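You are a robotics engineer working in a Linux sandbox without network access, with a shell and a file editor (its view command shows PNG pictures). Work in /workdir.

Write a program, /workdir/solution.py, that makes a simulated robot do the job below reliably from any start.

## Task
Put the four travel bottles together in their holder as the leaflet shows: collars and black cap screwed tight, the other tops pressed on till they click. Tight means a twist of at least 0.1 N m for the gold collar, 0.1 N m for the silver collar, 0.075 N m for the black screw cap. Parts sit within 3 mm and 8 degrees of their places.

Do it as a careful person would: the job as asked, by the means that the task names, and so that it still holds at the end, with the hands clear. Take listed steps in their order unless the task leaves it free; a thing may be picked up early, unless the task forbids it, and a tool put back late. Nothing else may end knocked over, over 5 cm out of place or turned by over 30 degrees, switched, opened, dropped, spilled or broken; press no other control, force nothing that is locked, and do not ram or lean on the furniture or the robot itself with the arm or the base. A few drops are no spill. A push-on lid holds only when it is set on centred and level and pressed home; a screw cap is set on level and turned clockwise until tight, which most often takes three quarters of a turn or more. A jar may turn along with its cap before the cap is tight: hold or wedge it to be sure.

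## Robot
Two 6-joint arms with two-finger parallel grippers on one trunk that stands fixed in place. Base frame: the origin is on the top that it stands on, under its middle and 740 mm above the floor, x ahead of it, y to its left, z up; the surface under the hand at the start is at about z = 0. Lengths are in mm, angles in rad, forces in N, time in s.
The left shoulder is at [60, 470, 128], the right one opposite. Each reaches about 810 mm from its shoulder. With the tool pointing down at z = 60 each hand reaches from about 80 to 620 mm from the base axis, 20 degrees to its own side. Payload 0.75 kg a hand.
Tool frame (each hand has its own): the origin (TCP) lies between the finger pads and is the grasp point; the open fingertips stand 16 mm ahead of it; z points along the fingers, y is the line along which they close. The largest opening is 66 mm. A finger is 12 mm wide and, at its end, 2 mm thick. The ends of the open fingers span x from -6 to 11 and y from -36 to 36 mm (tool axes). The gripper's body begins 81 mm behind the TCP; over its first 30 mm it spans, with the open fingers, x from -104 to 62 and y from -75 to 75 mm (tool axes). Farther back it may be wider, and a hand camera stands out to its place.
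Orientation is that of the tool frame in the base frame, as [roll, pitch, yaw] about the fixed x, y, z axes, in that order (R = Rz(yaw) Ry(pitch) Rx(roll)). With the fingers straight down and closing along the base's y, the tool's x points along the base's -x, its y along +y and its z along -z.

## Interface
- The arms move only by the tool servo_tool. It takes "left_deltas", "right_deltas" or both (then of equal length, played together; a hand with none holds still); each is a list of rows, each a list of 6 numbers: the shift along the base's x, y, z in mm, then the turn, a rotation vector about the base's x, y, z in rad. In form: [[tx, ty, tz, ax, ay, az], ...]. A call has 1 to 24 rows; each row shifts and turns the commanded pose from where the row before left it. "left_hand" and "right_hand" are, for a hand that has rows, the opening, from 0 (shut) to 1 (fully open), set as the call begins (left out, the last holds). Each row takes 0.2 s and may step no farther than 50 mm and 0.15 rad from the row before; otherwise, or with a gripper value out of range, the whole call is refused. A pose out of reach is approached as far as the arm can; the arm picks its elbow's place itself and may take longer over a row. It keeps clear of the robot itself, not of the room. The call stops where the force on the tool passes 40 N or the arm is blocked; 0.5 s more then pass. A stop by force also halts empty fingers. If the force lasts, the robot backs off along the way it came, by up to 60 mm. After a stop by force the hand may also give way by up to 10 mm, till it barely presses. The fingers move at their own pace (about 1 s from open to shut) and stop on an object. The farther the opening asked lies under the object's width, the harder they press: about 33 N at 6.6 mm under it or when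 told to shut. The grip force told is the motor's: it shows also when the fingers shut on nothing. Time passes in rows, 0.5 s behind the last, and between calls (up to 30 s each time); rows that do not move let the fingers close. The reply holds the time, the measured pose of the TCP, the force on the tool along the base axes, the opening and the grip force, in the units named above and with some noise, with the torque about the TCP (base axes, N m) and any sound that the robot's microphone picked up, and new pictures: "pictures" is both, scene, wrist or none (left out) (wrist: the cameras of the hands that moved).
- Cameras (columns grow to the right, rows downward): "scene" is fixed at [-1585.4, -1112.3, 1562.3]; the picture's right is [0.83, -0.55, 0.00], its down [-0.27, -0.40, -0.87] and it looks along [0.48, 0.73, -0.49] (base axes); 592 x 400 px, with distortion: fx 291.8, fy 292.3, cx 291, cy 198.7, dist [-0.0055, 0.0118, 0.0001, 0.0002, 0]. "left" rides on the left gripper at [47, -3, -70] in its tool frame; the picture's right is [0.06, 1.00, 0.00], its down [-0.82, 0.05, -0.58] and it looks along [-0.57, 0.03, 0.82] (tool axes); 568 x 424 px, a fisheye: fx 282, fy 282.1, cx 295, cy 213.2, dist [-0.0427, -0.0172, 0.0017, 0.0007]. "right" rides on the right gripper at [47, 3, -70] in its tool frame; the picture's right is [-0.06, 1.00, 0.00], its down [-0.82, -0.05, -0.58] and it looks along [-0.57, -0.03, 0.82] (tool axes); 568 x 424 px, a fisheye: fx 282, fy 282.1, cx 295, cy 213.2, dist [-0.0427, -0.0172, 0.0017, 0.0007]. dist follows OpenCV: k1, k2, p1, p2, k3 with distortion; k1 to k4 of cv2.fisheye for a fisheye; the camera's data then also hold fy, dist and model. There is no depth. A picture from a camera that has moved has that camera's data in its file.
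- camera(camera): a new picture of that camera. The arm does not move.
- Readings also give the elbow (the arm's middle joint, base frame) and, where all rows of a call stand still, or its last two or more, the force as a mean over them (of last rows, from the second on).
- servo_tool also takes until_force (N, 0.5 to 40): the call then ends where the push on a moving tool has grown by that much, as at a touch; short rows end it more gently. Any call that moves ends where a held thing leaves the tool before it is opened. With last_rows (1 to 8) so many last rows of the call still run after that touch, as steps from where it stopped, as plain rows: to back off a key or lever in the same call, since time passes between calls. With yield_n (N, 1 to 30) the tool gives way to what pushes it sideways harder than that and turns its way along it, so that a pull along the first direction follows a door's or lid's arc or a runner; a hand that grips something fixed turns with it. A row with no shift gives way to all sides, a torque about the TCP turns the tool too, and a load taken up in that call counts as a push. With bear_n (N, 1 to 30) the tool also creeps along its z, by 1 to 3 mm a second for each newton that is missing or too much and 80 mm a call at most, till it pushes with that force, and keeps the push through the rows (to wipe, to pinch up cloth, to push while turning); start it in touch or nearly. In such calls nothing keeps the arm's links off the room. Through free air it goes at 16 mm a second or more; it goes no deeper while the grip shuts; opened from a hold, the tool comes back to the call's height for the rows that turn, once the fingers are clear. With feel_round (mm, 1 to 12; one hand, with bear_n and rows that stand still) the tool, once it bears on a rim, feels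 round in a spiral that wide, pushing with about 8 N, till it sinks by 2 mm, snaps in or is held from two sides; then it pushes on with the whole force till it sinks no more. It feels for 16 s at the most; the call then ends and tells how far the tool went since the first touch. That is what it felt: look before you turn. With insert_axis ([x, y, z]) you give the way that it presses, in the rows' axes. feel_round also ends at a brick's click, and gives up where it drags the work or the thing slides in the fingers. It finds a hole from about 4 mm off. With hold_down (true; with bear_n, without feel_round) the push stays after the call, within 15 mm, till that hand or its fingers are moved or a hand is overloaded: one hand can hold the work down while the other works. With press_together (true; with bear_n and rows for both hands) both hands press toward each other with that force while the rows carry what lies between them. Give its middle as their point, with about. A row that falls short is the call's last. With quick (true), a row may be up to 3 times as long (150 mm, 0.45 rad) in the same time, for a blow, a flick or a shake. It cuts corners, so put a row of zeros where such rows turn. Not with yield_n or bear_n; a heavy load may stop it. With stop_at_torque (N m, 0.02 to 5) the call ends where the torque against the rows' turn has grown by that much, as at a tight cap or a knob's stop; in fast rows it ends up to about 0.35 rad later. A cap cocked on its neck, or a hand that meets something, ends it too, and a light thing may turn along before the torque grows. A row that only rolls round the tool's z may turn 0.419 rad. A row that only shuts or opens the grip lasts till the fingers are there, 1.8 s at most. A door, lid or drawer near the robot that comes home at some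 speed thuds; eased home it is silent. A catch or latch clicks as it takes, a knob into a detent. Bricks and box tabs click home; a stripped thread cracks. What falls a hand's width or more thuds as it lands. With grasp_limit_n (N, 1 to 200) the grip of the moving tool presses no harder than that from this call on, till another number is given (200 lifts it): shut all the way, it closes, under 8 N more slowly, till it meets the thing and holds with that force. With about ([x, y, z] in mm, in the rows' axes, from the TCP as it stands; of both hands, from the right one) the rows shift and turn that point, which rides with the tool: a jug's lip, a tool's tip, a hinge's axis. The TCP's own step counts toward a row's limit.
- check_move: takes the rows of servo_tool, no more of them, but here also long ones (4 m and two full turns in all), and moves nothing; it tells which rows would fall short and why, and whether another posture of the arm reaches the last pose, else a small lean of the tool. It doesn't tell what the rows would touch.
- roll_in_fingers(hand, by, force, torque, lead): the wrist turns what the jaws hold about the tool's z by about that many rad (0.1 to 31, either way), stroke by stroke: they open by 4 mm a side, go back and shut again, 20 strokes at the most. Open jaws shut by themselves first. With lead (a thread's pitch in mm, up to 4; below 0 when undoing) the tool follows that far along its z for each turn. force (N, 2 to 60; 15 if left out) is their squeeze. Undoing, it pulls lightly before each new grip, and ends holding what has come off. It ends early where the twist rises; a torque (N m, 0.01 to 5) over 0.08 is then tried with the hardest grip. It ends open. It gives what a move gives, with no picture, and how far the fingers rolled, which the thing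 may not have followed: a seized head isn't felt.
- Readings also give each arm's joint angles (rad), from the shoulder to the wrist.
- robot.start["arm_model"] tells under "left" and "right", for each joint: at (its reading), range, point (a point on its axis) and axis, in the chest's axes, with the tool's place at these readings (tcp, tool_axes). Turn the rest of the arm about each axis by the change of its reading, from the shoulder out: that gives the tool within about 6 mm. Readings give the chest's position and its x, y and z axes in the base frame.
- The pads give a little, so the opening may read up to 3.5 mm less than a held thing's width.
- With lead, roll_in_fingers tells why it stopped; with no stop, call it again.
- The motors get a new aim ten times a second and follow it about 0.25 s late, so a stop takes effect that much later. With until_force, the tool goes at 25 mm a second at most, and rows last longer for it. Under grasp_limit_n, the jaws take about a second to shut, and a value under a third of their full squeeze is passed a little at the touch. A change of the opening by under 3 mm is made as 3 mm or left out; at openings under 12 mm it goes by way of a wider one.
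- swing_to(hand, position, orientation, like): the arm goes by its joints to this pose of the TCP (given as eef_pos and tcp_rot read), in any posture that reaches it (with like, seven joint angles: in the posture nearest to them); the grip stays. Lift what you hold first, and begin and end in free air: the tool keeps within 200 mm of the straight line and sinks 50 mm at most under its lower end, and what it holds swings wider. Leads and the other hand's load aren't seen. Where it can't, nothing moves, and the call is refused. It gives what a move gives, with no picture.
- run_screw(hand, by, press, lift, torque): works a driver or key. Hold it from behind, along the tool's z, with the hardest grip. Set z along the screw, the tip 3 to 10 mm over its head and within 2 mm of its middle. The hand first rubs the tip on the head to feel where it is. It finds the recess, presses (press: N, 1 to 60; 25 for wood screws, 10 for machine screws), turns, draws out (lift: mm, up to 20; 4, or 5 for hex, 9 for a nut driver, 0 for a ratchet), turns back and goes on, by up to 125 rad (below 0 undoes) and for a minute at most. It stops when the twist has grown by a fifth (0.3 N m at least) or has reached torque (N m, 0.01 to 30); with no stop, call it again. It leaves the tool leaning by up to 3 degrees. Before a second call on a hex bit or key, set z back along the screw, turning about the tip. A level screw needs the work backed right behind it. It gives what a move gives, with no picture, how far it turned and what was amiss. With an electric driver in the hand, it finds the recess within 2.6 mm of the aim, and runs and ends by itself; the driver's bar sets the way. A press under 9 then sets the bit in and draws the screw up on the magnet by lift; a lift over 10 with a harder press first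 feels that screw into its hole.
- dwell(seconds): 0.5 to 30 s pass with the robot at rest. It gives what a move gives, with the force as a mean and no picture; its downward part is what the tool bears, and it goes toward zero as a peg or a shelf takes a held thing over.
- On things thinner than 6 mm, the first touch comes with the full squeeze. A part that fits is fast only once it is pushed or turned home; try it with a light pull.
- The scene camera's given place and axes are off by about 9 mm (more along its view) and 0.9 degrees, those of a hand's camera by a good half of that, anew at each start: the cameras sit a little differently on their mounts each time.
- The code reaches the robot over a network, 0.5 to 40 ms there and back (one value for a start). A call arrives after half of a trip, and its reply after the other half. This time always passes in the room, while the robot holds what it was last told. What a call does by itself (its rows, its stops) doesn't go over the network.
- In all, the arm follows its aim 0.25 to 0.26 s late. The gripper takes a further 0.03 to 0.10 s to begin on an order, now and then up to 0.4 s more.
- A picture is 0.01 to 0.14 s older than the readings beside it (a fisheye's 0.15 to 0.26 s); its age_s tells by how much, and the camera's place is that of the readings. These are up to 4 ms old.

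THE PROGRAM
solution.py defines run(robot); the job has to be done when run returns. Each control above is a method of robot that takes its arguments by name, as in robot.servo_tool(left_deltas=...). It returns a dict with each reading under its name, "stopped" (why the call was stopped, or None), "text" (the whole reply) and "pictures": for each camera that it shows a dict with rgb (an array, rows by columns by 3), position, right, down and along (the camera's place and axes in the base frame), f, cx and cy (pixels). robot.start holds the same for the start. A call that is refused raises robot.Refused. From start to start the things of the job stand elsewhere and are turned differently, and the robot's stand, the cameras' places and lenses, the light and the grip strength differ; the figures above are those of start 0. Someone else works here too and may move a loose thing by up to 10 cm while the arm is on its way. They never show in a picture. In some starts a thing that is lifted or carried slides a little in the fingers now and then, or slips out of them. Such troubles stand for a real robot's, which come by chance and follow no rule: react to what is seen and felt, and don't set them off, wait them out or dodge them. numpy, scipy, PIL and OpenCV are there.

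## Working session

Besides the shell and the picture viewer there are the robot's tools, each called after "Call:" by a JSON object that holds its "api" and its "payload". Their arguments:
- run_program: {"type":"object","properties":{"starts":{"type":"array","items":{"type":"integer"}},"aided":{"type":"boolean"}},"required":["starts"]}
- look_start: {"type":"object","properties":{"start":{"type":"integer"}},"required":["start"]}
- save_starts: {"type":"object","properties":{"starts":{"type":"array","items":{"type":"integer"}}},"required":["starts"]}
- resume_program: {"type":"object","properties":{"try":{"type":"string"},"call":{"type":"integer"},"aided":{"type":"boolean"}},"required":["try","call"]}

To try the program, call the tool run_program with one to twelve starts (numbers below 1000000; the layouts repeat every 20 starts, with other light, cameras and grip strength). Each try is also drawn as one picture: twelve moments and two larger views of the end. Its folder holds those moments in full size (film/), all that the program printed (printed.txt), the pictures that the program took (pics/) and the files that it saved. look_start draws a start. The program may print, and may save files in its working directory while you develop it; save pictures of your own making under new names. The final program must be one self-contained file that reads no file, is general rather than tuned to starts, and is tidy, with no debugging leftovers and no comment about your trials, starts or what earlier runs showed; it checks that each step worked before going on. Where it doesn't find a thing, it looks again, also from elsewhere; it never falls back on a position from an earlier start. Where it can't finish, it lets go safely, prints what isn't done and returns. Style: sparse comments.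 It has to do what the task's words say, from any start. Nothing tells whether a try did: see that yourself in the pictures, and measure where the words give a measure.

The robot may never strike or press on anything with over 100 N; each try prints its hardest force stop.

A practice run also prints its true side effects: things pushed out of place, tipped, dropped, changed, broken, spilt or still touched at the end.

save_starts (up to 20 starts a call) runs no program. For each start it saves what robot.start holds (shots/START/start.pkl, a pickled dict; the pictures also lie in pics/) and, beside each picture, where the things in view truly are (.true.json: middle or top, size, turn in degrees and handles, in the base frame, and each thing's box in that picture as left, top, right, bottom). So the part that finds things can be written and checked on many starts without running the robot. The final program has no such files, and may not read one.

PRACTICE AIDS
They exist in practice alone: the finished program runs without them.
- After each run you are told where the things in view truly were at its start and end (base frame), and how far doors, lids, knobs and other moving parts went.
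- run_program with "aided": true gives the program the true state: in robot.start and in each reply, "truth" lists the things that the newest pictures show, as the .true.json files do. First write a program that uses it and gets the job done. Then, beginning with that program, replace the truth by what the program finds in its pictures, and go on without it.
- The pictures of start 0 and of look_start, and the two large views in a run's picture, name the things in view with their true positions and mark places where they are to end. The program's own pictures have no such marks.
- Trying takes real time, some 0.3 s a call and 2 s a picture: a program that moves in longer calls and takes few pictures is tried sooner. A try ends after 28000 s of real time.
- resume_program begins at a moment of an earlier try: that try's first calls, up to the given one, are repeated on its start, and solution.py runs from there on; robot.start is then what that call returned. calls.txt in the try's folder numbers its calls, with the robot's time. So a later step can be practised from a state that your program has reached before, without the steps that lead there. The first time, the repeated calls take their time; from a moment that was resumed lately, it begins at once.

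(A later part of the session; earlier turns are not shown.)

```bash
cd /workdir && cat src/d_search.py src/d_sight.py src/f_room.py src/h_desk.py
```

```text
# ---------------------------------------------------------------- finding things

CELL = 3.
GRID = np.dstack(np.meshgrid(np.arange(-45, 720, CELL), np.arange(-600, 600, CELL), indexing='ij')).astype(np.float32)


def main_look(shape):
    return LOOK_NAMES[int(np.median(shape.edges[:, 14]))]


class Search:
    """Lays the views over one another on a level plane, leaving out what known things cover."""

    def __init__(self, scene, views):
        self.scene, self.views = scene, views
        self.cameras = [scene.camera(view)[0] for view in views]
        self.rays = {view.h: view.lens.rays(3) for view in views}
        self.free = []
        for view in views:
            self.free.append(np.ones(self.rays[view.h].shape[:2], np.uint8))
            for shape, T in scene.others(view):
                self.cover(len(self.free) - 1, shape, T)

    def cover(self, i, shape, T):
        rays = self.rays[self.views[i].h]
        self.free[i] &= np.isinf(crossings(shape, T, rays.reshape(-1, 3), 3.)).reshape(rays.shape[:2])

    def exclude(self, body):
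        for i, camera in enumerate(self.cameras):
            self.cover(i, body.shape, inv(camera) @ body.T)

    def layers(self, z):
        for view, camera, free in zip(self.views, self.cameras, self.free):
            into = inv(camera).astype(np.float32)
            P = GRID @ into[:3, :2].T + (into[:3, 2] * np.float32(z) + into[:3, 3])
            uv = view.lens.project(P)
            weight = view.lens.shows(uv) * sample(free, uv / 3, cv2.INTER_NEAREST) * (norm(P) / 300) ** -3
            yield to_hsv(sample(view.rgb, uv) / view.grey), weight

    def evidence(self, z, look, rule=None):
        """How much each cell looks like `look`, and how well it is seen."""
        total, seen = 0, 0
        for hsv, weight in self.layers(z):
            like = likeness(hsv, LOOKS[look])
            if rule:
                like = like * rule(hsv[..., 2], like * weight)
            total, seen = total + like * weight, seen + weight
        return total / (seen + .02), seen / (seen + .05)

    def fixture(self, body, scales=(1.,)):
        """The best match of the body's plan view: score, pose, scale."""
        z, look, rectangles = PLANS[body.name]
        like, seen = self.evidence(z, look, brightest if look == 'wood' else lambda v, _: ramp(v, 1.05, 1.2))
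        field, best = ((2 * like - 1) * seen).astype(np.float32), (-np.inf,)
        x, y = np.meshgrid(np.arange(-70, 71, CELL), np.arange(-240, 241, CELL), indexing='ij')
        for yaw in np.arange(-10, 11, 2) * DEG:
            for scale in scales:
                u, v = (x * math.cos(yaw) + y * math.sin(yaw)) / scale, (y * math.cos(yaw) - x * math.sin(yaw)) / scale
                plan = np.zeros(x.shape, np.float32)
                for cx, cy, hx, hy, weight in rectangles:
                    plan[(abs(u - cx) < hx) & (abs(v - cy) < hy)] = weight
                score = cv2.filter2D(field, -1, plan / abs(plan).sum(), borderType=cv2.BORDER_CONSTANT)
                if score.max() > best[0]:
                    spot = GRID[np.unravel_index(score.argmax(), score.shape)]
                    best = score.max(), pose(rz(yaw), [*spot, 0]), scale
        return best

    def spots(self, part, z, size):
        """Places that look like the part, the likeliest first."""
        look = main_look(part.shape)
        rules = {'white': lambda v, _: ramp(against_ground(v), 1.03, 1.12),
                 'silver': lambda v, _: ramp(abs(against_ground(v) - 1), .1, .25)}
        like = self.evidence(z, look, rules.get(look))[0].astype(np.float32)
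        near, far = (cv2.GaussianBlur(like, (0, 0), k * size / CELL) for k in (.3, 1.))
        score = near - far
        peaks = np.argwhere((score == cv2.dilate(score, np.ones((7, 7)))) & (score > .06))
        return sorted(((score[i, j], GRID[i, j]) for i, j in peaks), key=lambda p: -p[0])


def brightest(v, weight):
    strong = weight > .1 * weight.max()
    return ramp(v / np.percentile(v[strong], 80), .65, .8) if strong.any() else 0


def against_ground(v):
    return v * 128 / np.maximum(cv2.medianBlur(np.clip(v * 128, 0, 255).astype(np.uint8), 19), 1)
UPRIGHT, LYING, INVERTED = 0, 90, 180


class Part(Body):
    """Its origin is the middle of its lower end, and its z points to its upper end."""

    def __init__(self, name, shape, stance):
        super().__init__(name, shape)
        self.usual, self.square = stance, name in POCKETS
        self.height, self.width = shape.high[2], 2 * shape.high[0]
        self.on = None

    @property
    def stance(self):
        return UPRIGHT if self.T[2, 2] > .75 else INVERTED if self.T[2, 2] < -.75 else LYING

    @property
    def middle(self):
        return apply(self.T, self.shape.centre)

    def resting(self, stance, spot, yaw):
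        R = rz(yaw) @ ry(stance * DEG)
        return pose(R, np.r_[spot - (R @ self.shape.centre)[:2], -(self.shape.corners @ R[2]).min()])

    def doubt(self, T, shift, turn, about=None):
        """Covariance of the pose, from deviations about the part's middle or another point."""
        A = carry_over(T[:3, 3] - (apply(T, self.shape.centre) if about is None else about))
        return A @ spread(shift, turn) @ A.T

    def guesses(self, stance, spot):
        yaws = range(0, 360, 30) if stance == LYING else range(0, 90, 18) if self.square else [0]
        for yaw in yaws:
            T = self.resting(stance, spot, yaw * DEG)
            yield T, self.doubt(T, (4, 4, .2), (.2, .2, 12 * (len(yaws) > 1)))


class Sight:
    """Finds things in the pictures and keeps the scene up to date."""

    def __init__(self, link):
        self.holder, self.rack, self.leaflet = Body('holder', HOLDER), Body('rack', RACK), Body('leaflet', LEAFLET)
        lying = 'blue cap', 'red bulb', 'black screw cap', 'roller ball'
        self.parts = {name: Part(name, shape, LYING if name in lying else UPRIGHT) for name, shape in SHAPES.items()}
        self.scene = Scene(link, [self.holder, self.rack, self.leaflet, *self.parts.values()])

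    def track(self, view, body, image=None, noise=0., least=.55):
        """Takes the body's place in this picture into the scene. It may have moved by `noise` since last seen."""
        fit = self.scene.fit(view, view.image() if image is None else image, body, noise)
        fit.taken = fit.count >= 12 and fit.quality > least and fit.surprise < 40
        if fit.taken:
            fit.moved = self.scene.mismatch(view, body, fit) > 18
            if fit.moved:
                self.scene.loosen(body, noise)
            self.scene.absorb(view, body, fit)
        return fit

    def calibrate(self, views):
        """Finds the holder, and from it each arm's errors. False unless both cameras have seen it well."""
        scene, holder, found = self.scene, self.holder, []
        for view in views:
            search = Search(scene, [view])
            score, T, scale = search.fixture(holder, (.92, 1, 1.08))
            if score > .4:
                camera = search.cameras[0]
                T = shifted(T, (camera[:3, 3] - T[:3, 3] - 26 * UP) * (1 - 1 / scale))
                fit = Fit(view.lens, view.image(), HOLDER, inv(camera) @ T, spread(5, 3), scene.others(view))
                if fit.quality > .65 and fit.count > 120:
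                    found.append((view, fit, (camera @ fit.T)[:2, 3]))
        spot = np.median([f[2] for f in found] or [(0, 0)], 0)
        found = [f for f in found if norm(f[2] - spot) < 90]
        if any(sum(f[0].h == h for f in found) < 2 for h in HANDS):
            return False
        scene.put(holder, pose(p=[*spot, 0]), spread((50, 50, 0), (0, 0, 5)))
        for h in HANDS:
            for view in [v for v in views if v.h == h][:3]:
                self.track(view, scene.jaws[h])
        prior = scene.P.copy()
        for view, fit, _ in found:
            soft = np.linalg.inv(np.eye(6) + fit.information @ spread(1, 1.5))
            fit.information, fit.pull = soft @ fit.information, soft @ fit.pull
            scene.absorb(view, holder, fit)
        for _ in range(2):
            fits = [(view, scene.fit(view, view.image(), holder, spread(1, .3))) for view in views]
            scene.P = prior.copy()
            for view, fit in fits:
                if fit.quality > .6 and fit.count > 60:
                    scene.absorb(view, holder, fit)
        return True

    def find_fixtures(self, views):
        scene = self.scene
        search = Search(scene, views)
        score, T, _ = search.fixture(self.rack)
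        if score < .3:
            return False
        scene.put(self.rack, T, spread((4, 4, 0), (0, 0, 2)))
        if sum(self.track(view, self.rack).taken for view in self.nearest(views, T[:3, 3], 8)) < 2:
            self.rack.T = None
            return False
        search.exclude(self.rack)
        score, T, _ = search.fixture(self.leaflet)
        if score > .3:
            scene.put(self.leaflet, T, spread(0, 0))
        return True

    def nearest(self, views, point, n):
        ranked = []
        for view in views:
            P = apply(inv(self.scene.camera(view)[0]), point)
            hidden = any(crossings(shape, T, P[None], 2.)[0] < .6 for shape, T in self.scene.others(view))
            if view.lens.shows(view.lens.project(P), 15) and not hidden:
                ranked.append((norm(P) / unit(P)[2] ** .5, view))
        return [view for _, view in sorted(ranked, key=lambda r: r[0])[:n]]

    def try_spot(self, part, views, stances, spot):
        """How well the part fits there in the best of its poses; the scene is left with that pose."""
        scene, views = self.scene, self.nearest(views, np.r_[spot, 10], 4)
        if not views:
            return 0.
        images, memo, ranked = [view.image() for view in views], scene.memo(), []
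        for stance in stances:
            for T, noise in part.guesses(stance, spot):
                scene.put(part, T, noise)
                fit = scene.fit(views[0], images[0], part)
                ranked.append((fit.count and fit.quality + .3 * fit.filled - .002 * fit.surprise, T, noise))
        best = 0., scene.memo()
        for _, T, noise in sorted(ranked, key=lambda r: -r[0])[:3]:
            scene.restore(memo)
            scene.put(part, T, noise)
            fits = [self.track(view, part, image, least=.4) for view, image in zip(views, images)]
            score = sum(f.count ** .5 * f.quality * ramp(f.filled, .2, .6) * math.exp(-f.surprise / 100)
                        for f in fits if f.count) / (1 + sum(f.count ** .5 for f in fits))
            if score > best[0]:
                best = score, scene.memo()
        scene.restore(best[1])
        return best[0]

    def find(self, part, search, stances):
        scene, best = self.scene, (.45, None)
        memo = scene.memo()
        for stance in stances:
            z = (part.width if stance == LYING else part.height) / 2
            spots = search.spots(part, z, part.width)
            for strength, spot in spots[:4]:
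                if strength < .35 * spots[0][0]:
                    break
                score = self.try_spot(part, search.views, [stance], spot)
                if score > best[0]:
                    best = score, scene.memo()
                scene.restore(memo)
        part.score = best[0]
        if best[1]:
            scene.restore(best[1])
            search.exclude(part)
        return part.T is not None
# ---------------------------------------------------------------- keeping clear

def finger_points():
    depth, points = (-16, 36, 52, 80), []
    for z in (16, 12, 8, 3, -3, -10, -18, -27, -36, -46, -56, -68):
        x0, x1, y0, y1 = (np.interp(-z, depth, v) for v in
                          ((-6, -22, -26, -24), (10, 21, 26, 24), (0, 5, 7, 7), (2.5, 24, 27, 27)))
        points += [(x, y, z) for x in np.linspace(x0, x1, 3 if z > -15 else 4) for y in (y0, y1)]
    return np.array(points)


def skin(shape, spacing):
    points = []
    for solid in shape.solids:
        low, high = solid.corners.min(0), solid.corners.max(0)
        grid = np.stack(np.meshgrid(*[np.linspace(a, b, int((b - a) / spacing) + 2) for a, b in zip(low, high)]), -1)
        points.append(grid[((grid == low) | (grid == high)).any(-1)])
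    return np.vstack(points)


FINGER_POINTS, WRIST_POINTS = finger_points(), skin(WRIST_PARTS, 24)
STANDING = [(Shape(turned(None, (0, 55), (900, 55), n=12)), np.eye(4))] + [
    (Shape(turned(None, (0, 100), (25, 100), n=12), turned(None, (25, 65), (170, 65), n=12)),
     pose(p=shoulder(h) * [1, 1, 0])) for h in HANDS]


def distance_to(points, shapes, limit):
    """Each point's distance to the nearest of the placed shapes, where that is under `limit`."""
    nearest, low, high = np.full(len(points), float(limit)), points.min(0) - limit, points.max(0) + limit
    for shape, T in shapes:
        centre, half = apply(T, shape.centre), abs(T[:3, :3]) @ (shape.high - shape.centre)
        if (centre + half > low).all() and (centre - half < high).all():
            near = np.nonzero((abs(points - centre) < half + limit).all(1))[0]
            if len(near):
                nearest[near] = np.minimum(nearest[near], shape.distance((points[near] - T[:3, 3]) @ T[:3, :3]))
    return nearest


class Room:
    """How far a hand keeps from everything else."""

    def __init__(self, scene):
        self.scene, self.unknown = scene, []

    def shapes(self, skip=()):
        return STANDING + self.unknown + [(b.shape, b.T) for b in self.scene.bodies
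                                          if b.T is not None and not b.hand and b not in skip]

    def gap(self, tool, opening, skip=(), load=None, floor=0., limit=20.):
        """The least clearance of the hand, and of its load (a shape and its pose in the tool), in mm."""
        fingers = FINGER_POINTS + [0, opening / 2, 0]
        near = np.vstack([fingers, fingers * [1, -1, 1]] + ([apply(load[1], load[0].corners[::2])] if load else []))
        near, far = apply(tool, near), apply(tool, WRIST_POINTS)
        points, room = np.vstack([near, far]), np.r_[np.zeros(len(near)), np.full(len(far), 6.)]
        return min((distance_to(points, self.shapes(skip), limit + 6) - room).min(), limit,
                   near[:, 2].min() + floor, far[:, 2].min() - 6)

    def arm_gap(self, h, q):
        _, joints, _ = chain(h, q)
        points = joints[2] + np.linspace(0, 1, 9)[:, None] * (joints[3] - joints[2])
        return min(distance_to(points, self.shapes()[len(STANDING):], 70).min(), points[:, 2].min()) - 45
# ---------------------------------------------------------------- looking round with both hands

# Tool stations for the right hand (mirrored for the left): x, y, z, heading, tilt.
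STATIONS = [(250, -110, 230, 25, 0), (300, -20, 210, 55, 15), (170, -60, 200, 0, 20), (400, -130, 220, 10, 0),
            (470, -300, 220, 0, 10), (400, -430, 220, -15, 0), (260, -380, 220, 0, -5), (140, -240, 220, 20, -12)]
PARKED = (250, -480, 260, 0, 0)


def station(h, x, y, z, heading, tilt):
    return ik(h, pose(tool_axes(SIDE[h] * heading * DEG, tilt * DEG), [x, SIDE[h] * y, z]))


def strain(q):
    """How awkward a posture is."""
    return 3 * ramp(slack(q), .25, 0) ** 2 + .25 * q[3] ** 2 + .04 * q[5] ** 2 + ramp(q[4], .7, .15)


class Desk:
    """Both hands. Only one works at a time, while the other is parked."""

    def __init__(self, robot):
        self.link = Link(robot)
        self.sight = Sight(self.link)
        self.scene, self.parts = self.sight.scene, self.sight.parts
        self.room = Room(self.scene)
        self.hands = {h: Hand(self.link, h, self.sight, self.room) for h in HANDS}
        self.active = 'left'

    def use(self, h):
        if h != self.active:
            self.hands[self.active].travel(station(self.active, *PARKED), STROKE)
            self.active = h
        return self.hands[h]

    def survey(self):
        views = []
        for h in (OTHER[self.active], self.active):
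            hand = self.use(h)
            for place in STATIONS:
                hand.travel(station(h, *place), STROKE, look=True)
                views.append(hand.view())
        return views

    def look_at(self, point, headings, distance=130., slopes=(35, 50, 20)):
        """Takes a camera that far from the point, looking along one of the headings; None if neither can get there."""
        best = np.inf, None, None
        for h in HANDS:
            for heading in headings:
                for k, slope in enumerate(slopes):
                    for aside in (0, -20, 20):
                        sightline = tool_axes(heading, slope * DEG)[:, 2]
                        R = tool_axes(heading + aside * DEG, (slope - 25) * DEG)
                        tool = pose(R, point - distance * sightline - R @ self.scene.mount(h)[:3, 3])
                        q = ik(h, tool)
                        if slack(q) > .05:
                            cost = strain(q) + .4 * k + .3 * abs(aside) / 20 + .7 * (h != self.active)
                            q = self.scene.joints_for(h, tool) if cost < best[0] else None
                            if q is not None and self.hands[h].gap_at(q, STROKE) > 12:
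                                best = cost, h, q
        if best[1]:
            hand = self.use(best[1])
            hand.travel(best[2], STROKE, look=True)
            return hand.view()
```

```bash
cd /workdir && cat src/i_job.py dev/harness.py dev/m_exp1.py dev/show.py; cat dev/rp.py | head -120
```

```text
# ---------------------------------------------------------------- the job

class Step:
    """Where a part goes and how it is handled.

    seat: height of its lower end over the bottle's foot (a bottle's: over the table); entry: how far above that it
    first meets anything; at, width, depth: where on the part, and how far along the tool's z, it is gripped.
    """

    def __init__(self, name, bottle, seat, entry, at, width, depth, fixing=None):
        self.name, self.bottle, self.seat, self.entry = name, bottle, seat, entry
        self.at, self.width, self.depth, self.fixing = at, width, depth, fixing

    def hold(self, lean):
        """The part's pose in the tool, whose z leans that far from the part's axis."""
        R = tool_axes(0, lean * DEG).T
        return pose(R, [0, 0, self.depth] - self.at * R[:, 2])


STEPS = [
    Step('spray bottle', None, 6, 20, 68, 19.2, 10), Step('dropper bottle', None, 6, 20, 62, 16.2, 10),
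    Step('roller bottle', None, 6, 20, 68, 14.2, 10), Step('dabber bottle', None, 6, 20, 48, 16.2, 10),
    Step('spray pump', 'spray bottle', 12.5, 61.5, 71, 12.1, 10),
    Step('pipette', 'dropper bottle', 10.5, 57.5, 67, 8.2, 10),
    Step('roller ball', 'roller bottle', 66, 8, 15, 14, 12.5, 'press'),
    Step('glass stopper', 'dabber bottle', 12, 42, 54, 17.3, 9, 'press'),
    Step('gold collar', 'spray bottle', 63, 35, 9, 27.2, 10.5, 'screw'),
    Step('silver collar', 'dropper bottle', 57, 27, 8.5, 24, 10.5, 'screw'),
    Step('black screw cap', 'roller bottle', 61, 28, 18, 22, 10, 'screw'),
    Step('spray head', 'spray bottle', 91, 7, 8.5, 14, 10.5, 'press'),
    Step('red bulb', 'dropper bottle', 72, 12, 17, 17.8, 11.5, 'press'),
    Step('blue cap', 'spray bottle', 65, 40, 30, 33.7, 7, 'press')]
SPINS = np.arange(0, 360, 15)


class Grasp:
    def __init__(self, cost, h, lean, hold, pick, put):
        self.cost, self.h, self.lean, self.hold, self.pick, self.put = cost, h, lean, hold, pick, put


class Job(Desk):
    def target(self, step):
        if step.bottle:
            return self.parts[step.bottle].T @ pose(p=(0, 0, step.seat))
        return self.sight.holder.T @ pose(p=(0, POCKETS[step.name][0], step.seat))

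    def rating(self, h, step, tool, lift):
        """The cost of working at this tool pose; infinite where it is out of reach or too tight."""
        if tool[2, 2] > -.4 or slack(ik(h, tool)) < -.03:
            return np.inf
        gap = self.room.gap(tool, step.width + 8, [self.parts[step.name]], floor=6, limit=10)
        postures = [self.scene.joints_for(h, shifted(tool, z * UP)) for z in (0, lift)] if gap > 1 else [None]
        if min(map(slack, postures)) < .04 or self.room.arm_gap(h, postures[0]) < 10:
            return np.inf
        return max(map(strain, postures)) + 4 * ramp(gap, 7, 0) ** 2

    def ratings(self, h, step, T, hold, lift):
        tools = [T @ pose(rz(spin * DEG)) @ inv(hold) for spin in SPINS]
        return np.array([self.rating(h, step, tool, lift) + 6 * tool[2, 1] ** 2 if abs(tool[2, 1]) < .45 else np.inf
                         for tool in tools])

    def plan(self, step, start, goal, lifts, leans):
        """The cheapest grasp that takes the part from `start` to `goal`."""
        best = Grasp(np.inf, *[None] * 5)
        for lean in leans:
            hold, extra = step.hold(lean), (lean / 40) ** 2
            for h in HANDS:
                if extra > best.cost:
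                    continue
                costs = self.ratings(h, step, start, hold, lifts[0])
                if costs.min() + extra < best.cost:
                    costs = costs[:, None] + self.ratings(h, step, goal, hold, lifts[1]) + extra + .3 * (h != self.active)
                    if self.parts[step.name].square:
                        costs[(SPINS[:, None] - SPINS) % 90 > 0] = np.inf
                    i, j = np.unravel_index(costs.argmin(), costs.shape)
                    if costs[i, j] < best.cost:
                        best = Grasp(costs[i, j], h, lean, hold, SPINS[i] * DEG, SPINS[j] * DEG)
        return best

    def leeway(self, part):
        """How far the part may have moved unnoticed."""
        if part.hand:
            return part.doubt(part.T, (2, .3, 2), (.7, 6, 3 * part.square), PAD)
        if part.on:
            return part.doubt(part.T, (1, 1, .3 if part.square else 1.5), (1, 1, 2 * part.square))
        return part.doubt(part.T, (2, 2, .2), (0, 0, 5 * (part.square or part.stance == LYING)))

    def observe(self, hand, *focus):
        """Updates the scene from the hand's camera; tells which of the parts in focus were seen."""
        view, sight = hand.view(), self.sight
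        image, eye = view.image(), self.scene.camera(view)[0][:3, 3]
        if view.openings[hand.h] > STROKE - .5:
            sight.track(view, self.scene.jaws[hand.h], image)
        for body in (sight.holder, sight.rack):
            if norm(body.T[:3, 3] - eye) < 330:
                sight.track(view, body, image)
        return [sight.track(view, part, image, self.leeway(part), .5).taken for part in focus]

    def hover(self, hand, tool, least, opening):
        """The lowest posture above the tool pose that has room all round."""
        found = None
        for z in range(int(least), int(least) + 100, 12):
            q = self.scene.joints_for(hand.h, shifted(tool, z * UP))
            found = found if q is None else q
            if q is None or hand.gap_at(q, opening) > 11:
                break
        if found is None:
            raise Trouble('out of reach')
        return found

    def roomy(self, step, tool):
        """The widest handy opening that leaves the fingers room."""
        for extra in (18, 14, 11):
            if self.room.gap(tool, step.width + extra, [self.parts[step.name]], floor=6) > 3:
                return step.width + extra
        return step.width + 8

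    def pick(self, step, grasp, lift):
        part, hand = self.parts[step.name], self.use(grasp.h)

        def goal(z=0.):
            return shifted(part.T @ pose(rz(grasp.pick)) @ inv(grasp.hold), z * UP)

        opening = self.roomy(step, goal())
        hand.travel(self.hover(hand, goal(), 30, opening), opening, look=True)
        if not self.observe(hand, part)[0]:
            raise Trouble('not where it was')
        hand.move(goal(part.shape.high[2] - step.at + 9 if part.stance == UPRIGHT else part.width / 2 + 8), look=True)
        if not self.observe(hand, part)[0]:
            raise Trouble('not where it was')
        hand.move(goal(), .2)
        hand.settle(goal(), within=.8, height=1.2, tries=2)
        hand.grip(0, 15, 6, look=True)
        if abs(hand.opening + 1 - step.width) > 4:
            hand.grip(opening)
            hand.rise(40)
            raise Trouble('missed')
        self.scene.put_in_hand(part, hand.h, 0.)
        self.scene.loosen(part, part.doubt(part.T, (.3, 1.5, .3), (2, 1, 1), PAD))
        self.centre(step, part)
        part.on = None
        self.observe(hand, part)
        hand.rise(lift, free=False)
        return hand

    def centre(self, step, part):
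        """A gripped part has its axis midway between the fingers."""
        H = np.array([carry_over(z * part.T[:3, 2])[1] for z in (step.at - 10, step.at + 10)])
        self.scene.know(part, H, -np.array([apply(part.T, [0, 0, z])[1] for z in (step.at - 10, step.at + 10)]), [.3, .3])

    def line_up(self, hand, goal, point, watch):
        """Looks and corrects till the point of the held part is over its goal."""
        for _ in range(4):
            self.observe(hand, *watch)
            miss = hand.miss(goal(), point)
            if norm(miss[:2]) < .6 and norm(miss[3:]) < 2 * DEG:
                return
            hand.settle(goal(), point, height=2.5)

    def lower(self, step, hand, spin):
        """Takes the held part down into its place; tells how far short of its seat it is."""
        part = self.parts[step.name]
        watch = [p for p in self.parts.values() if p.on and step.bottle in (p.name, p.on.name)] + [part]

        def goal(z):
            return shifted(self.target(step) @ pose(rz(spin)) @ inv(part.T), z * UP)

        hand.travel(self.hover(hand, goal(0), step.entry + 18, hand.opening), look=True)
        self.observe(hand, *watch)
        hand.move(goal(step.entry + 4), .2, look=True)
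        self.line_up(hand, lambda: goal(step.entry + 4), part.T[:3, 3], watch)
        if step.entry > 30:
            hand.rise(-step.entry + 12, speed=.2, look=True)
            self.line_up(hand, lambda: goal(16), apply(part.T, [0, 0, max(0, step.at - 15)]), watch)
        hand.rise(hand.miss(goal(0), PAD)[2] - 2, speed=.12, free=False, look=True)
        self.observe(hand, *watch)
        return -hand.miss(goal(0), PAD)[2]

    def release(self, step, hand, parent):
        part = self.parts[step.name]
        hand.grip(self.roomy(step, hand.tool), rows=2)
        self.scene.let_go(part, 0.)
        part.on = parent
import pickle as _pk, sys as _sys, time as _time, traceback as _tb
np.set_printoptions(precision=2, suppress=True, linewidth=220)
REC = None
class Rec:
    def __init__(s, robot):
        global REC; REC = s
        s._r = robot; s.start = robot.start; s.Refused = robot.Refused; s.f = open('calls.pkl', 'wb'); s.n = 0; s.truth = {}; s.last = robot.start; s.g = open('looks.pkl', 'wb'); s.ctl = open('ctl.txt', 'w', buffering=1)
        _pk.dump(('start', {}, robot.start), s.f)
        for t in robot.start.get('truth') or []: s.truth[t['name']] = t
    def __getattr__(s, name):
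        def call(**k):
            r = getattr(s._r, name)(**k); s.n += 1
            _pk.dump((name, k, r), s.f); s.f.flush()
            for t in r.get('truth') or []: s.truth[t['name']] = t
            if 'time_s' in r: s.last = r
            if r.get('stopped'): print('   STOP', s.n, name, r['stopped'])
            for l in r.get('text', '').splitlines():
                if not l.startswith(('stop', 'time_s', 'left_', 'right_', 'chest', 'left joints', 'right joints')) and name != 'camera' and l.strip(): print('   TEXT', s.n, l[:300])
            return r
        return call
def log(*a): print(f'[{REC.n} {REC.last["time_s"]:.0f}s]', *a)
_follow = Arm.follow
def _f(s, path, free=True, **o):
    q0 = s.q; ok = _follow(s, path, free, **o)
    print(REC.n, s.h[0], len(path), int(free), 'mv', ((path[-1]-q0)*1e3).round().astype(int), 'err', ((s.q-path[-1])*1e3).round().astype(int), 'mm', twist_to(fk(s.h,path[-1]),fk(s.h,s.q))[:3].round(1), 'lead', (s.lead*1e3).round().astype(int), 'play', (s.play*1e3).round(1), file=REC.ctl)
    return ok
Arm.follow = _f
_view = Scene.view
def _v(s, h, p):
    v = _view(s, h, p); v.idx = REC.n; return v
Scene.view = _v
def note(scene, view, tag=''):
    _pk.dump((view.idx, view.h, tag, scene.x.copy(), dict(scene.seen_from), [(b.T, b.hand) for b in scene.bodies]), REC.g); REC.g.flush()
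def harness(main):
    def run(robot):
        out = _sys.stdout; _sys.stdout = open('out.txt', 'w', buffering=1); t = _time.process_time()
        try: main(Rec(robot))
        except Exception: _tb.print_exc(file=_sys.stdout); print(_tb.format_exc()[-600:], file=out)
        print('cpu', _time.process_time() - t); _sys.stdout = out
    return run
def dev_setup(d):
    """survey, then truth-assisted spots"""
    V = d.survey(); sg, sc = d.sight, d.scene; tr = REC.truth
    log('cal', sg.calibrate(V), sg.find_fixtures(V))
    if sg.rack.T is None:
        sc.put(sg.rack, pose(p=[tr['spray pump']['centre'][0], tr['spray pump']['centre'][1]-67.5+3, 0]), spread((5,5,0),(0,0,1.5)))
        print([round(sg.track(v, sg.rack, least=.4).quality,2) for v in sg.nearest(V, sg.rack.T[:3,3], 8)])
    if sg.leaflet.T is None: sc.put(sg.leaflet, pose(p=[tr['bottle leaflet']['centre'][0]-96.5, tr['bottle leaflet']['centre'][1], 0]), spread(0,0))
    d.room.unknown = [(Shape(box((-25,25),(-200,200),(0,130))), pose(p=[sg.rack.T[0,3]+320, -480, 0])), (Shape(box((700,800),(-900,900),(0,900))), np.eye(4))]
    for n, y in HOLES.items(): sc.put_on(d.parts[n], sg.rack, pose(p=[0, y, {'spray pump':8,'pipette':12,'glass stopper':28}[n]]), spread((1,1,.3),(1,1,0)))
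    off = apply(sg.rack.T, [0,67.5,0])[:2] - tr['spray pump']['centre'][:2]
    for n, p in d.parts.items():
        if n in HOLES: continue
        if n not in tr: print('no truth', n); continue
        s = sg.try_spot(p, V, [p.usual], np.array(tr[n]['centre'][:2]) + off*.7)
        print('   %-16s %.2f' % (n, s), None if p.T is None else p.middle - tr[n]['centre'])
    return V
_track = Sight.track
def _t(s, view, body, image=None, noise=0., least=.55):
    T0 = None if body.T is None else body.T.copy(); f = _track(s, view, body, image, noise, least); s.lastview = view
    if getattr(s, 'loud', 0) and isinstance(body, Part):
        tw = twist_to(T0, body.T); s.said.append('%s q%.2f n%d %s%s' % (body.name.split()[-1], f.quality, f.count, ('' if f.taken else 'MISS ') + ('MOVED ' if f.taken and f.moved else ''), np.r_[tw[:3], np.degrees(tw[3:])].round(1) if abs(tw[:3]).max() > .4 else ''))
    return f
Sight.track = _t
_obs = Job.observe
def _o(s, hand, *focus):
    s.sight.loud, s.sight.said = 1, []; r = _obs(s, hand, *focus); s.sight.loud = 0
    note(s.scene, s.sight.lastview, ','.join(p.name for p in focus)); log('   see', hand.h[0], ' | '.join(s.sight.said)); return r
Job.observe = _o
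def tr(n):
    t = REC.truth.get(n); return t and (t['centre'], t['yaw'], t['tilt'], t['foot_top_z'])
def ft(hand):
    r = hand.link.reply; return 'F', r.get(hand.h + '_mean force', r[hand.h + '_ft_force']), 'M', r[hand.h + '_moment'], 'op', hand.opening, r[hand.h + '_finger_force']
def main(robot):
    d = Job(robot); V = dev_setup(d); sg, sc = d.sight, d.scene
    for n in HOLES: d.parts[n].on = sg.rack
    for step in STEPS[:6] + STEPS[7:10] + STEPS[11:12]:
        part = d.parts[step.name]; t = _time.process_time()
        lift = {'spray pump': 72, 'pipette': 68, 'glass stopper': 52}.get(step.name, 30)
        g = d.plan(step, part.T, d.target(step), (lift + 3, step.entry + 20), (0, 15, -15, 30, 45))
        log(step.name, 'plan %.2f' % g.cost, g.h, g.lean, '%.1fs' % (_time.process_time() - t), tr(step.name))
        if g.h is None: continue
        try:
            hand = d.pick(step, g, lift); log('held', *ft(hand), 'in hand', twist_to(g.hold @ pose(rz(-g.pick)), part.T)[:3], np.degrees(cross(g.hold[:3,2], part.T[:3,2])))
            short = d.lower(step, hand, g.put - g.pick); log('short %.1f' % short, *ft(hand), tr(step.name), tr(step.bottle))
            if step.fixing == 'press':
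                for F in (8, 16, 24, 30):
                    q0 = hand.tool; ok = hand.push(F, still=2, pictures='wrist'); log('push', F, ok, twist_to(q0, hand.tool)[:3], *ft(hand), tr(step.name))
                    if d.link.heard or not ok: break
                d.link.heard = ''; hand.push(0)
            if step.fixing == 'screw' and g.lean == 0:
                hand.push(4); q0 = hand.arm.q
                d.link.call('roll_in_fingers', hand=hand.h, by=12, force=15, torque=.15, lead=2.5); hand.arm.forget_aim(); log('rolled', hand.arm.q - q0, *ft(hand))
            d.release(step, hand, d.parts[step.bottle] if step.bottle else sg.holder)
            sc.put_on(part, part.on, inv(part.on.T) @ d.target(step), spread((.7,.7,3), (1,1,2*part.square)))
            hand.rise(35, look=True); d.observe(hand, part)
            log('done', apply(inv(d.target(step)), part.T[:3,3]), tr(step.name), tr(step.bottle))
        except Trouble as e:
            log('TROUBLE', e)
            hand = d.hands[d.active]
            if hand.held: break
run = harness(main)
"""show.py run idx,idx,... size cols [names] [pad]: overlays of the noted state"""
import sys; sys.path.insert(0,'/workdir/dev')
from rp import *
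ims=[]
for run,ids in zip(sys.argv[1].split('+'),sys.argv[2].split('+')):
    sg,V,tr=load2(run); sc=sg.scene; byi={(v.idx,v.h):v for v in V}; LL=looks(run); B={b.name:b for b in sc.bodies}
    for i in map(int,ids.split(',')):
        L=[L for L in LL if L[0]==i]; v=[v for v in V if v.idx==i][0]
        if not L: ims.append(zoom(dict(rgb=v.rgb),(150,90,410,350),int(sys.argv[3])/260,.8,grid=0)); continue
        L=L[-1]; set_state(sc,L); names=(sys.argv[5] if len(sys.argv)>5 and sys.argv[5] else L[2]).split(',')
        ims.append(draw(sc,byi[L[0],L[1]],[B[n] for n in names if n in B],box=int(sys.argv[3]),pad=int(sys.argv[6]) if len(sys.argv)>6 else 25,gamma=.8))
tile(ims,'/tmp/o.png',int(sys.argv[4]))
import sys, json, time, pickle; sys.path.insert(0,'/workdir/dev')
from lib import *
import lib
from sheet import calls, pics, zoom
np.set_printoptions(precision=2,suppress=True,linewidth=220)
class Fake:
    def __init__(s,start): s.start=start
def load(run, make=None):
    import os
    if os.path.exists(f'/workdir/runs/{run}/log.pkl'):
        d=pickle.load(open(f'/workdir/runs/{run}/log.pkl','rb')); R=[d['start']]+[e['r'] for e in d['log']]; off=-1
    else: R=[c[2] for c in calls(run)]; off=0
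    link=Link(Fake(R[0]))
    B=make() if make else [Body('holder',HOLDER),Body('rack',RACK),Body('leaflet',LEAFLET)]+[Body(n,s) for n,s in SHAPES.items()]
    sc=Scene(link,B); V=[]; truth={}
    for i,r in enumerate(R):
        if 'time_s' in r: link.reply=r
        for t in r.get('truth') or []: truth.setdefault(t['name'],t)
        for h,p in r.get('pictures',{}).items():
            if h!='scene': v=sc.view(h,p); v.idx=i+off; v.truth={t['name']:t for t in r.get('truth') or []}; V.append(v)
    return sc,V,{b.name:b for b in B},truth
def draw(sc,view,bodies,z=3,box=None,gamma=1,fits=(),pad=14):
    pts=[]
    for b in bodies:
        if b.T is None: continue
        T=sc.relative(view,b)[0]; pts.append(outline(view.lens,b.shape,T,[] if b.shape is JAWS else sc.others(view,b))[0])
    pts=np.vstack(pts+[np.zeros((0,2))]); pts=np.array([567,423])-pts
    if box is None: box=(0,0,568,424)
    elif np.isscalar(box):
        c=(pts.min(0)+pts.max(0))/2 if len(pts) else np.array([284,212]); size=int(min(424,max(30,np.ptp(pts,axis=0).max()+2*pad))) if len(pts) else 424
        x=int(np.clip(c[0]-size/2,0,568-size)); y=int(np.clip(c[1]-size/2,0,424-size)); z=box/size; box=(x,y,x+size,y+size)
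    im=zoom(dict(rgb=view.rgb),box,z,gamma,grid=0)
    for p in (pts-box[:2]+.5)*z-.5: cv2.circle(im,tuple((p*16).astype(int)),16,(0,255,0),-1,cv2.LINE_AA,4)
    cv2.putText(im,f'{view.idx}{view.h[0]}',(2,12),0,.45,(0,255,255),1)
    return im
def tile(ims,path,cols):
    h,w=max(i.shape[0] for i in ims),max(i.shape[1] for i in ims)
    ims=[cv2.copyMakeBorder(i,0,h-i.shape[0],0,w-i.shape[1],0) for i in ims]
    while len(ims)%cols: ims.append(ims[0]*0)
    cv2.imwrite(path,np.vstack([np.hstack(ims[k:k+cols]) for k in range(0,len(ims),cols)]))
def anchor(sc,V,B,verbose=False,jaws=True):
    holder=B['holder']; found=[]
    for v in V:
        s=Search(sc,[v]); score,T,scale=s.fixture(holder,(.92,1,1.08))
        if score<.3: 
            if verbose: print(v.idx,'score %.2f'%score)
            continue
        C=s.cameras[0]; T=shifted(T,(C[:3,3]-T[:3,3]-26*UP)*(1-1/scale)); G=inv(C)@T
        f=Fit(v.lens,v.image(),HOLDER,G,spread(5,3),sc.others(v))
        if verbose: print(v.idx,'score %.2f'%score,T[:2,3],scale,'q %.2f n %d'%(f.quality,f.count))
        if f.quality>.6 and f.count>100: found.append((v,holder,f))
    sc.put(holder,pose(p=[*np.median([(sc.camera(v)[0]@f.T)[:2,3] for v,b,f in found],0),0]),spread((50,50,0),(0,0,5)))
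    if jaws:
      for h in HANDS:
        for v in [v for v in V if v.h==h and v.openings[h]>65][:3]:
            T,H=sc.relative(v,sc.jaws[h]); f=sc.fit(v,v.image(),sc.jaws[h])
            if verbose: print('jaws',h,'q %.2f'%f.quality,f.count,twist_to(T,f.T)*[1,1,1,57,57,57])
            if f.quality>.5: sc.absorb(v,sc.jaws[h],f)
    P=sc.P.copy()
    for v,b,f in found:
        soft=np.linalg.inv(np.eye(6)+f.information@spread(1,1.5)); f.information,f.pull=soft@f.information,soft@f.pull; sc.absorb(v,b,f)
    for k in range(2):
        found=[(v,holder,sc.fit(v,v.image(),holder,spread(1,.3))) for v in V]
        found=[x for x in found if x[2].quality>.6 and x[2].count>60]
        sc.P=P.copy()
        for v,b,f in found: sc.absorb(v,b,f)
    return found
from scipy.spatial import cKDTree
def shape_rates(make,p,free,eps=.01):
    base=make(p); E=base.edges; out=[]
    for k in free:
        q=np.array(p,float); q[k]+=eps; F=make(q).edges
        key=lambda X:np.c_[X[:,:3],3*abs(X[:,3:6])]
        j=cKDTree(key(F)).query(key(E))[1]; d=F[j,:3]-E[:,:3]; d-=F[j,3:6]*(d*F[j,3:6]).sum(1)[:,None]
        d[norm(d)>5*eps]=0; out.append(d/eps)
    return base,np.stack(out,-1)
def fit_rows(view,shape,f,others):
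    uv,n,J,rows,inner=outline(view.lens,shape,f.T,others)
    assert len(rows)==len(f.rows)
    return J,rows,inner,n
def draw_fit(view,f,size=560,gamma=1,pad=10):
    uv=np.array([567,423])-f.uv; c=(uv.min(0)+uv.max(0))/2; s=int(min(424,max(30,np.ptp(uv,axis=0).max()+2*pad)))
    x=int(np.clip(c[0]-s/2,0,568-s)); y=int(np.clip(c[1]-s/2,0,424-s)); z=size/s
    im=zoom(dict(rgb=view.rgb),(x,y,x+s,y+s),z,gamma,grid=0)
    for p,g in zip((uv-(x,y)+.5)*z-.5,f.found): cv2.circle(im,tuple((p*16).astype(int)),18,(0,255,0) if g>.4 else (0,0,255),-1,cv2.LINE_AA,4)
    cv2.putText(im,f'{view.idx}{view.h[0]} q{f.quality:.2f}',(2,12),0,.45,(0,255,255),1)
    return im
def load2(run):
    S=[]
    import os
    if os.path.exists(f'/workdir/runs/{run}/log.pkl'):
        d=pickle.load(open(f'/workdir/runs/{run}/log.pkl','rb')); R=[d['start']]+[e['r'] for e in d['log']]; off=-1
    else: R=[c[2] for c in calls(run)]; off=0
    link=Link(Fake(R[0])); sg=Sight(link); sc=sg.scene; V=[]; truth={}
    for i,r in enumerate(R):
        if 'time_s' in r: link.reply=r
        for t in r.get('truth') or []: truth.setdefault(t['name'],t)
        for h,p in r.get('pictures',{}).items():
            if h!='scene': v=sc.view(h,p); v.idx=i+off; v.truth={t['name']:t for t in r.get('truth') or []}; V.append(v)
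    return sg,V,truth
def looks(run):
    out=[]
    with open(f'/workdir/runs/{run}/looks.pkl','rb') as f:
        while True:
            try: out.append(pickle.load(f))
            except Exception: break
    return out
def set_state(sc,L):
    sc.x=L[3].copy(); sc.seen_from=dict(L[4])
    for b,(T,h) in zip(sc.bodies,L[5]): b.T,b.hand=T,h
```

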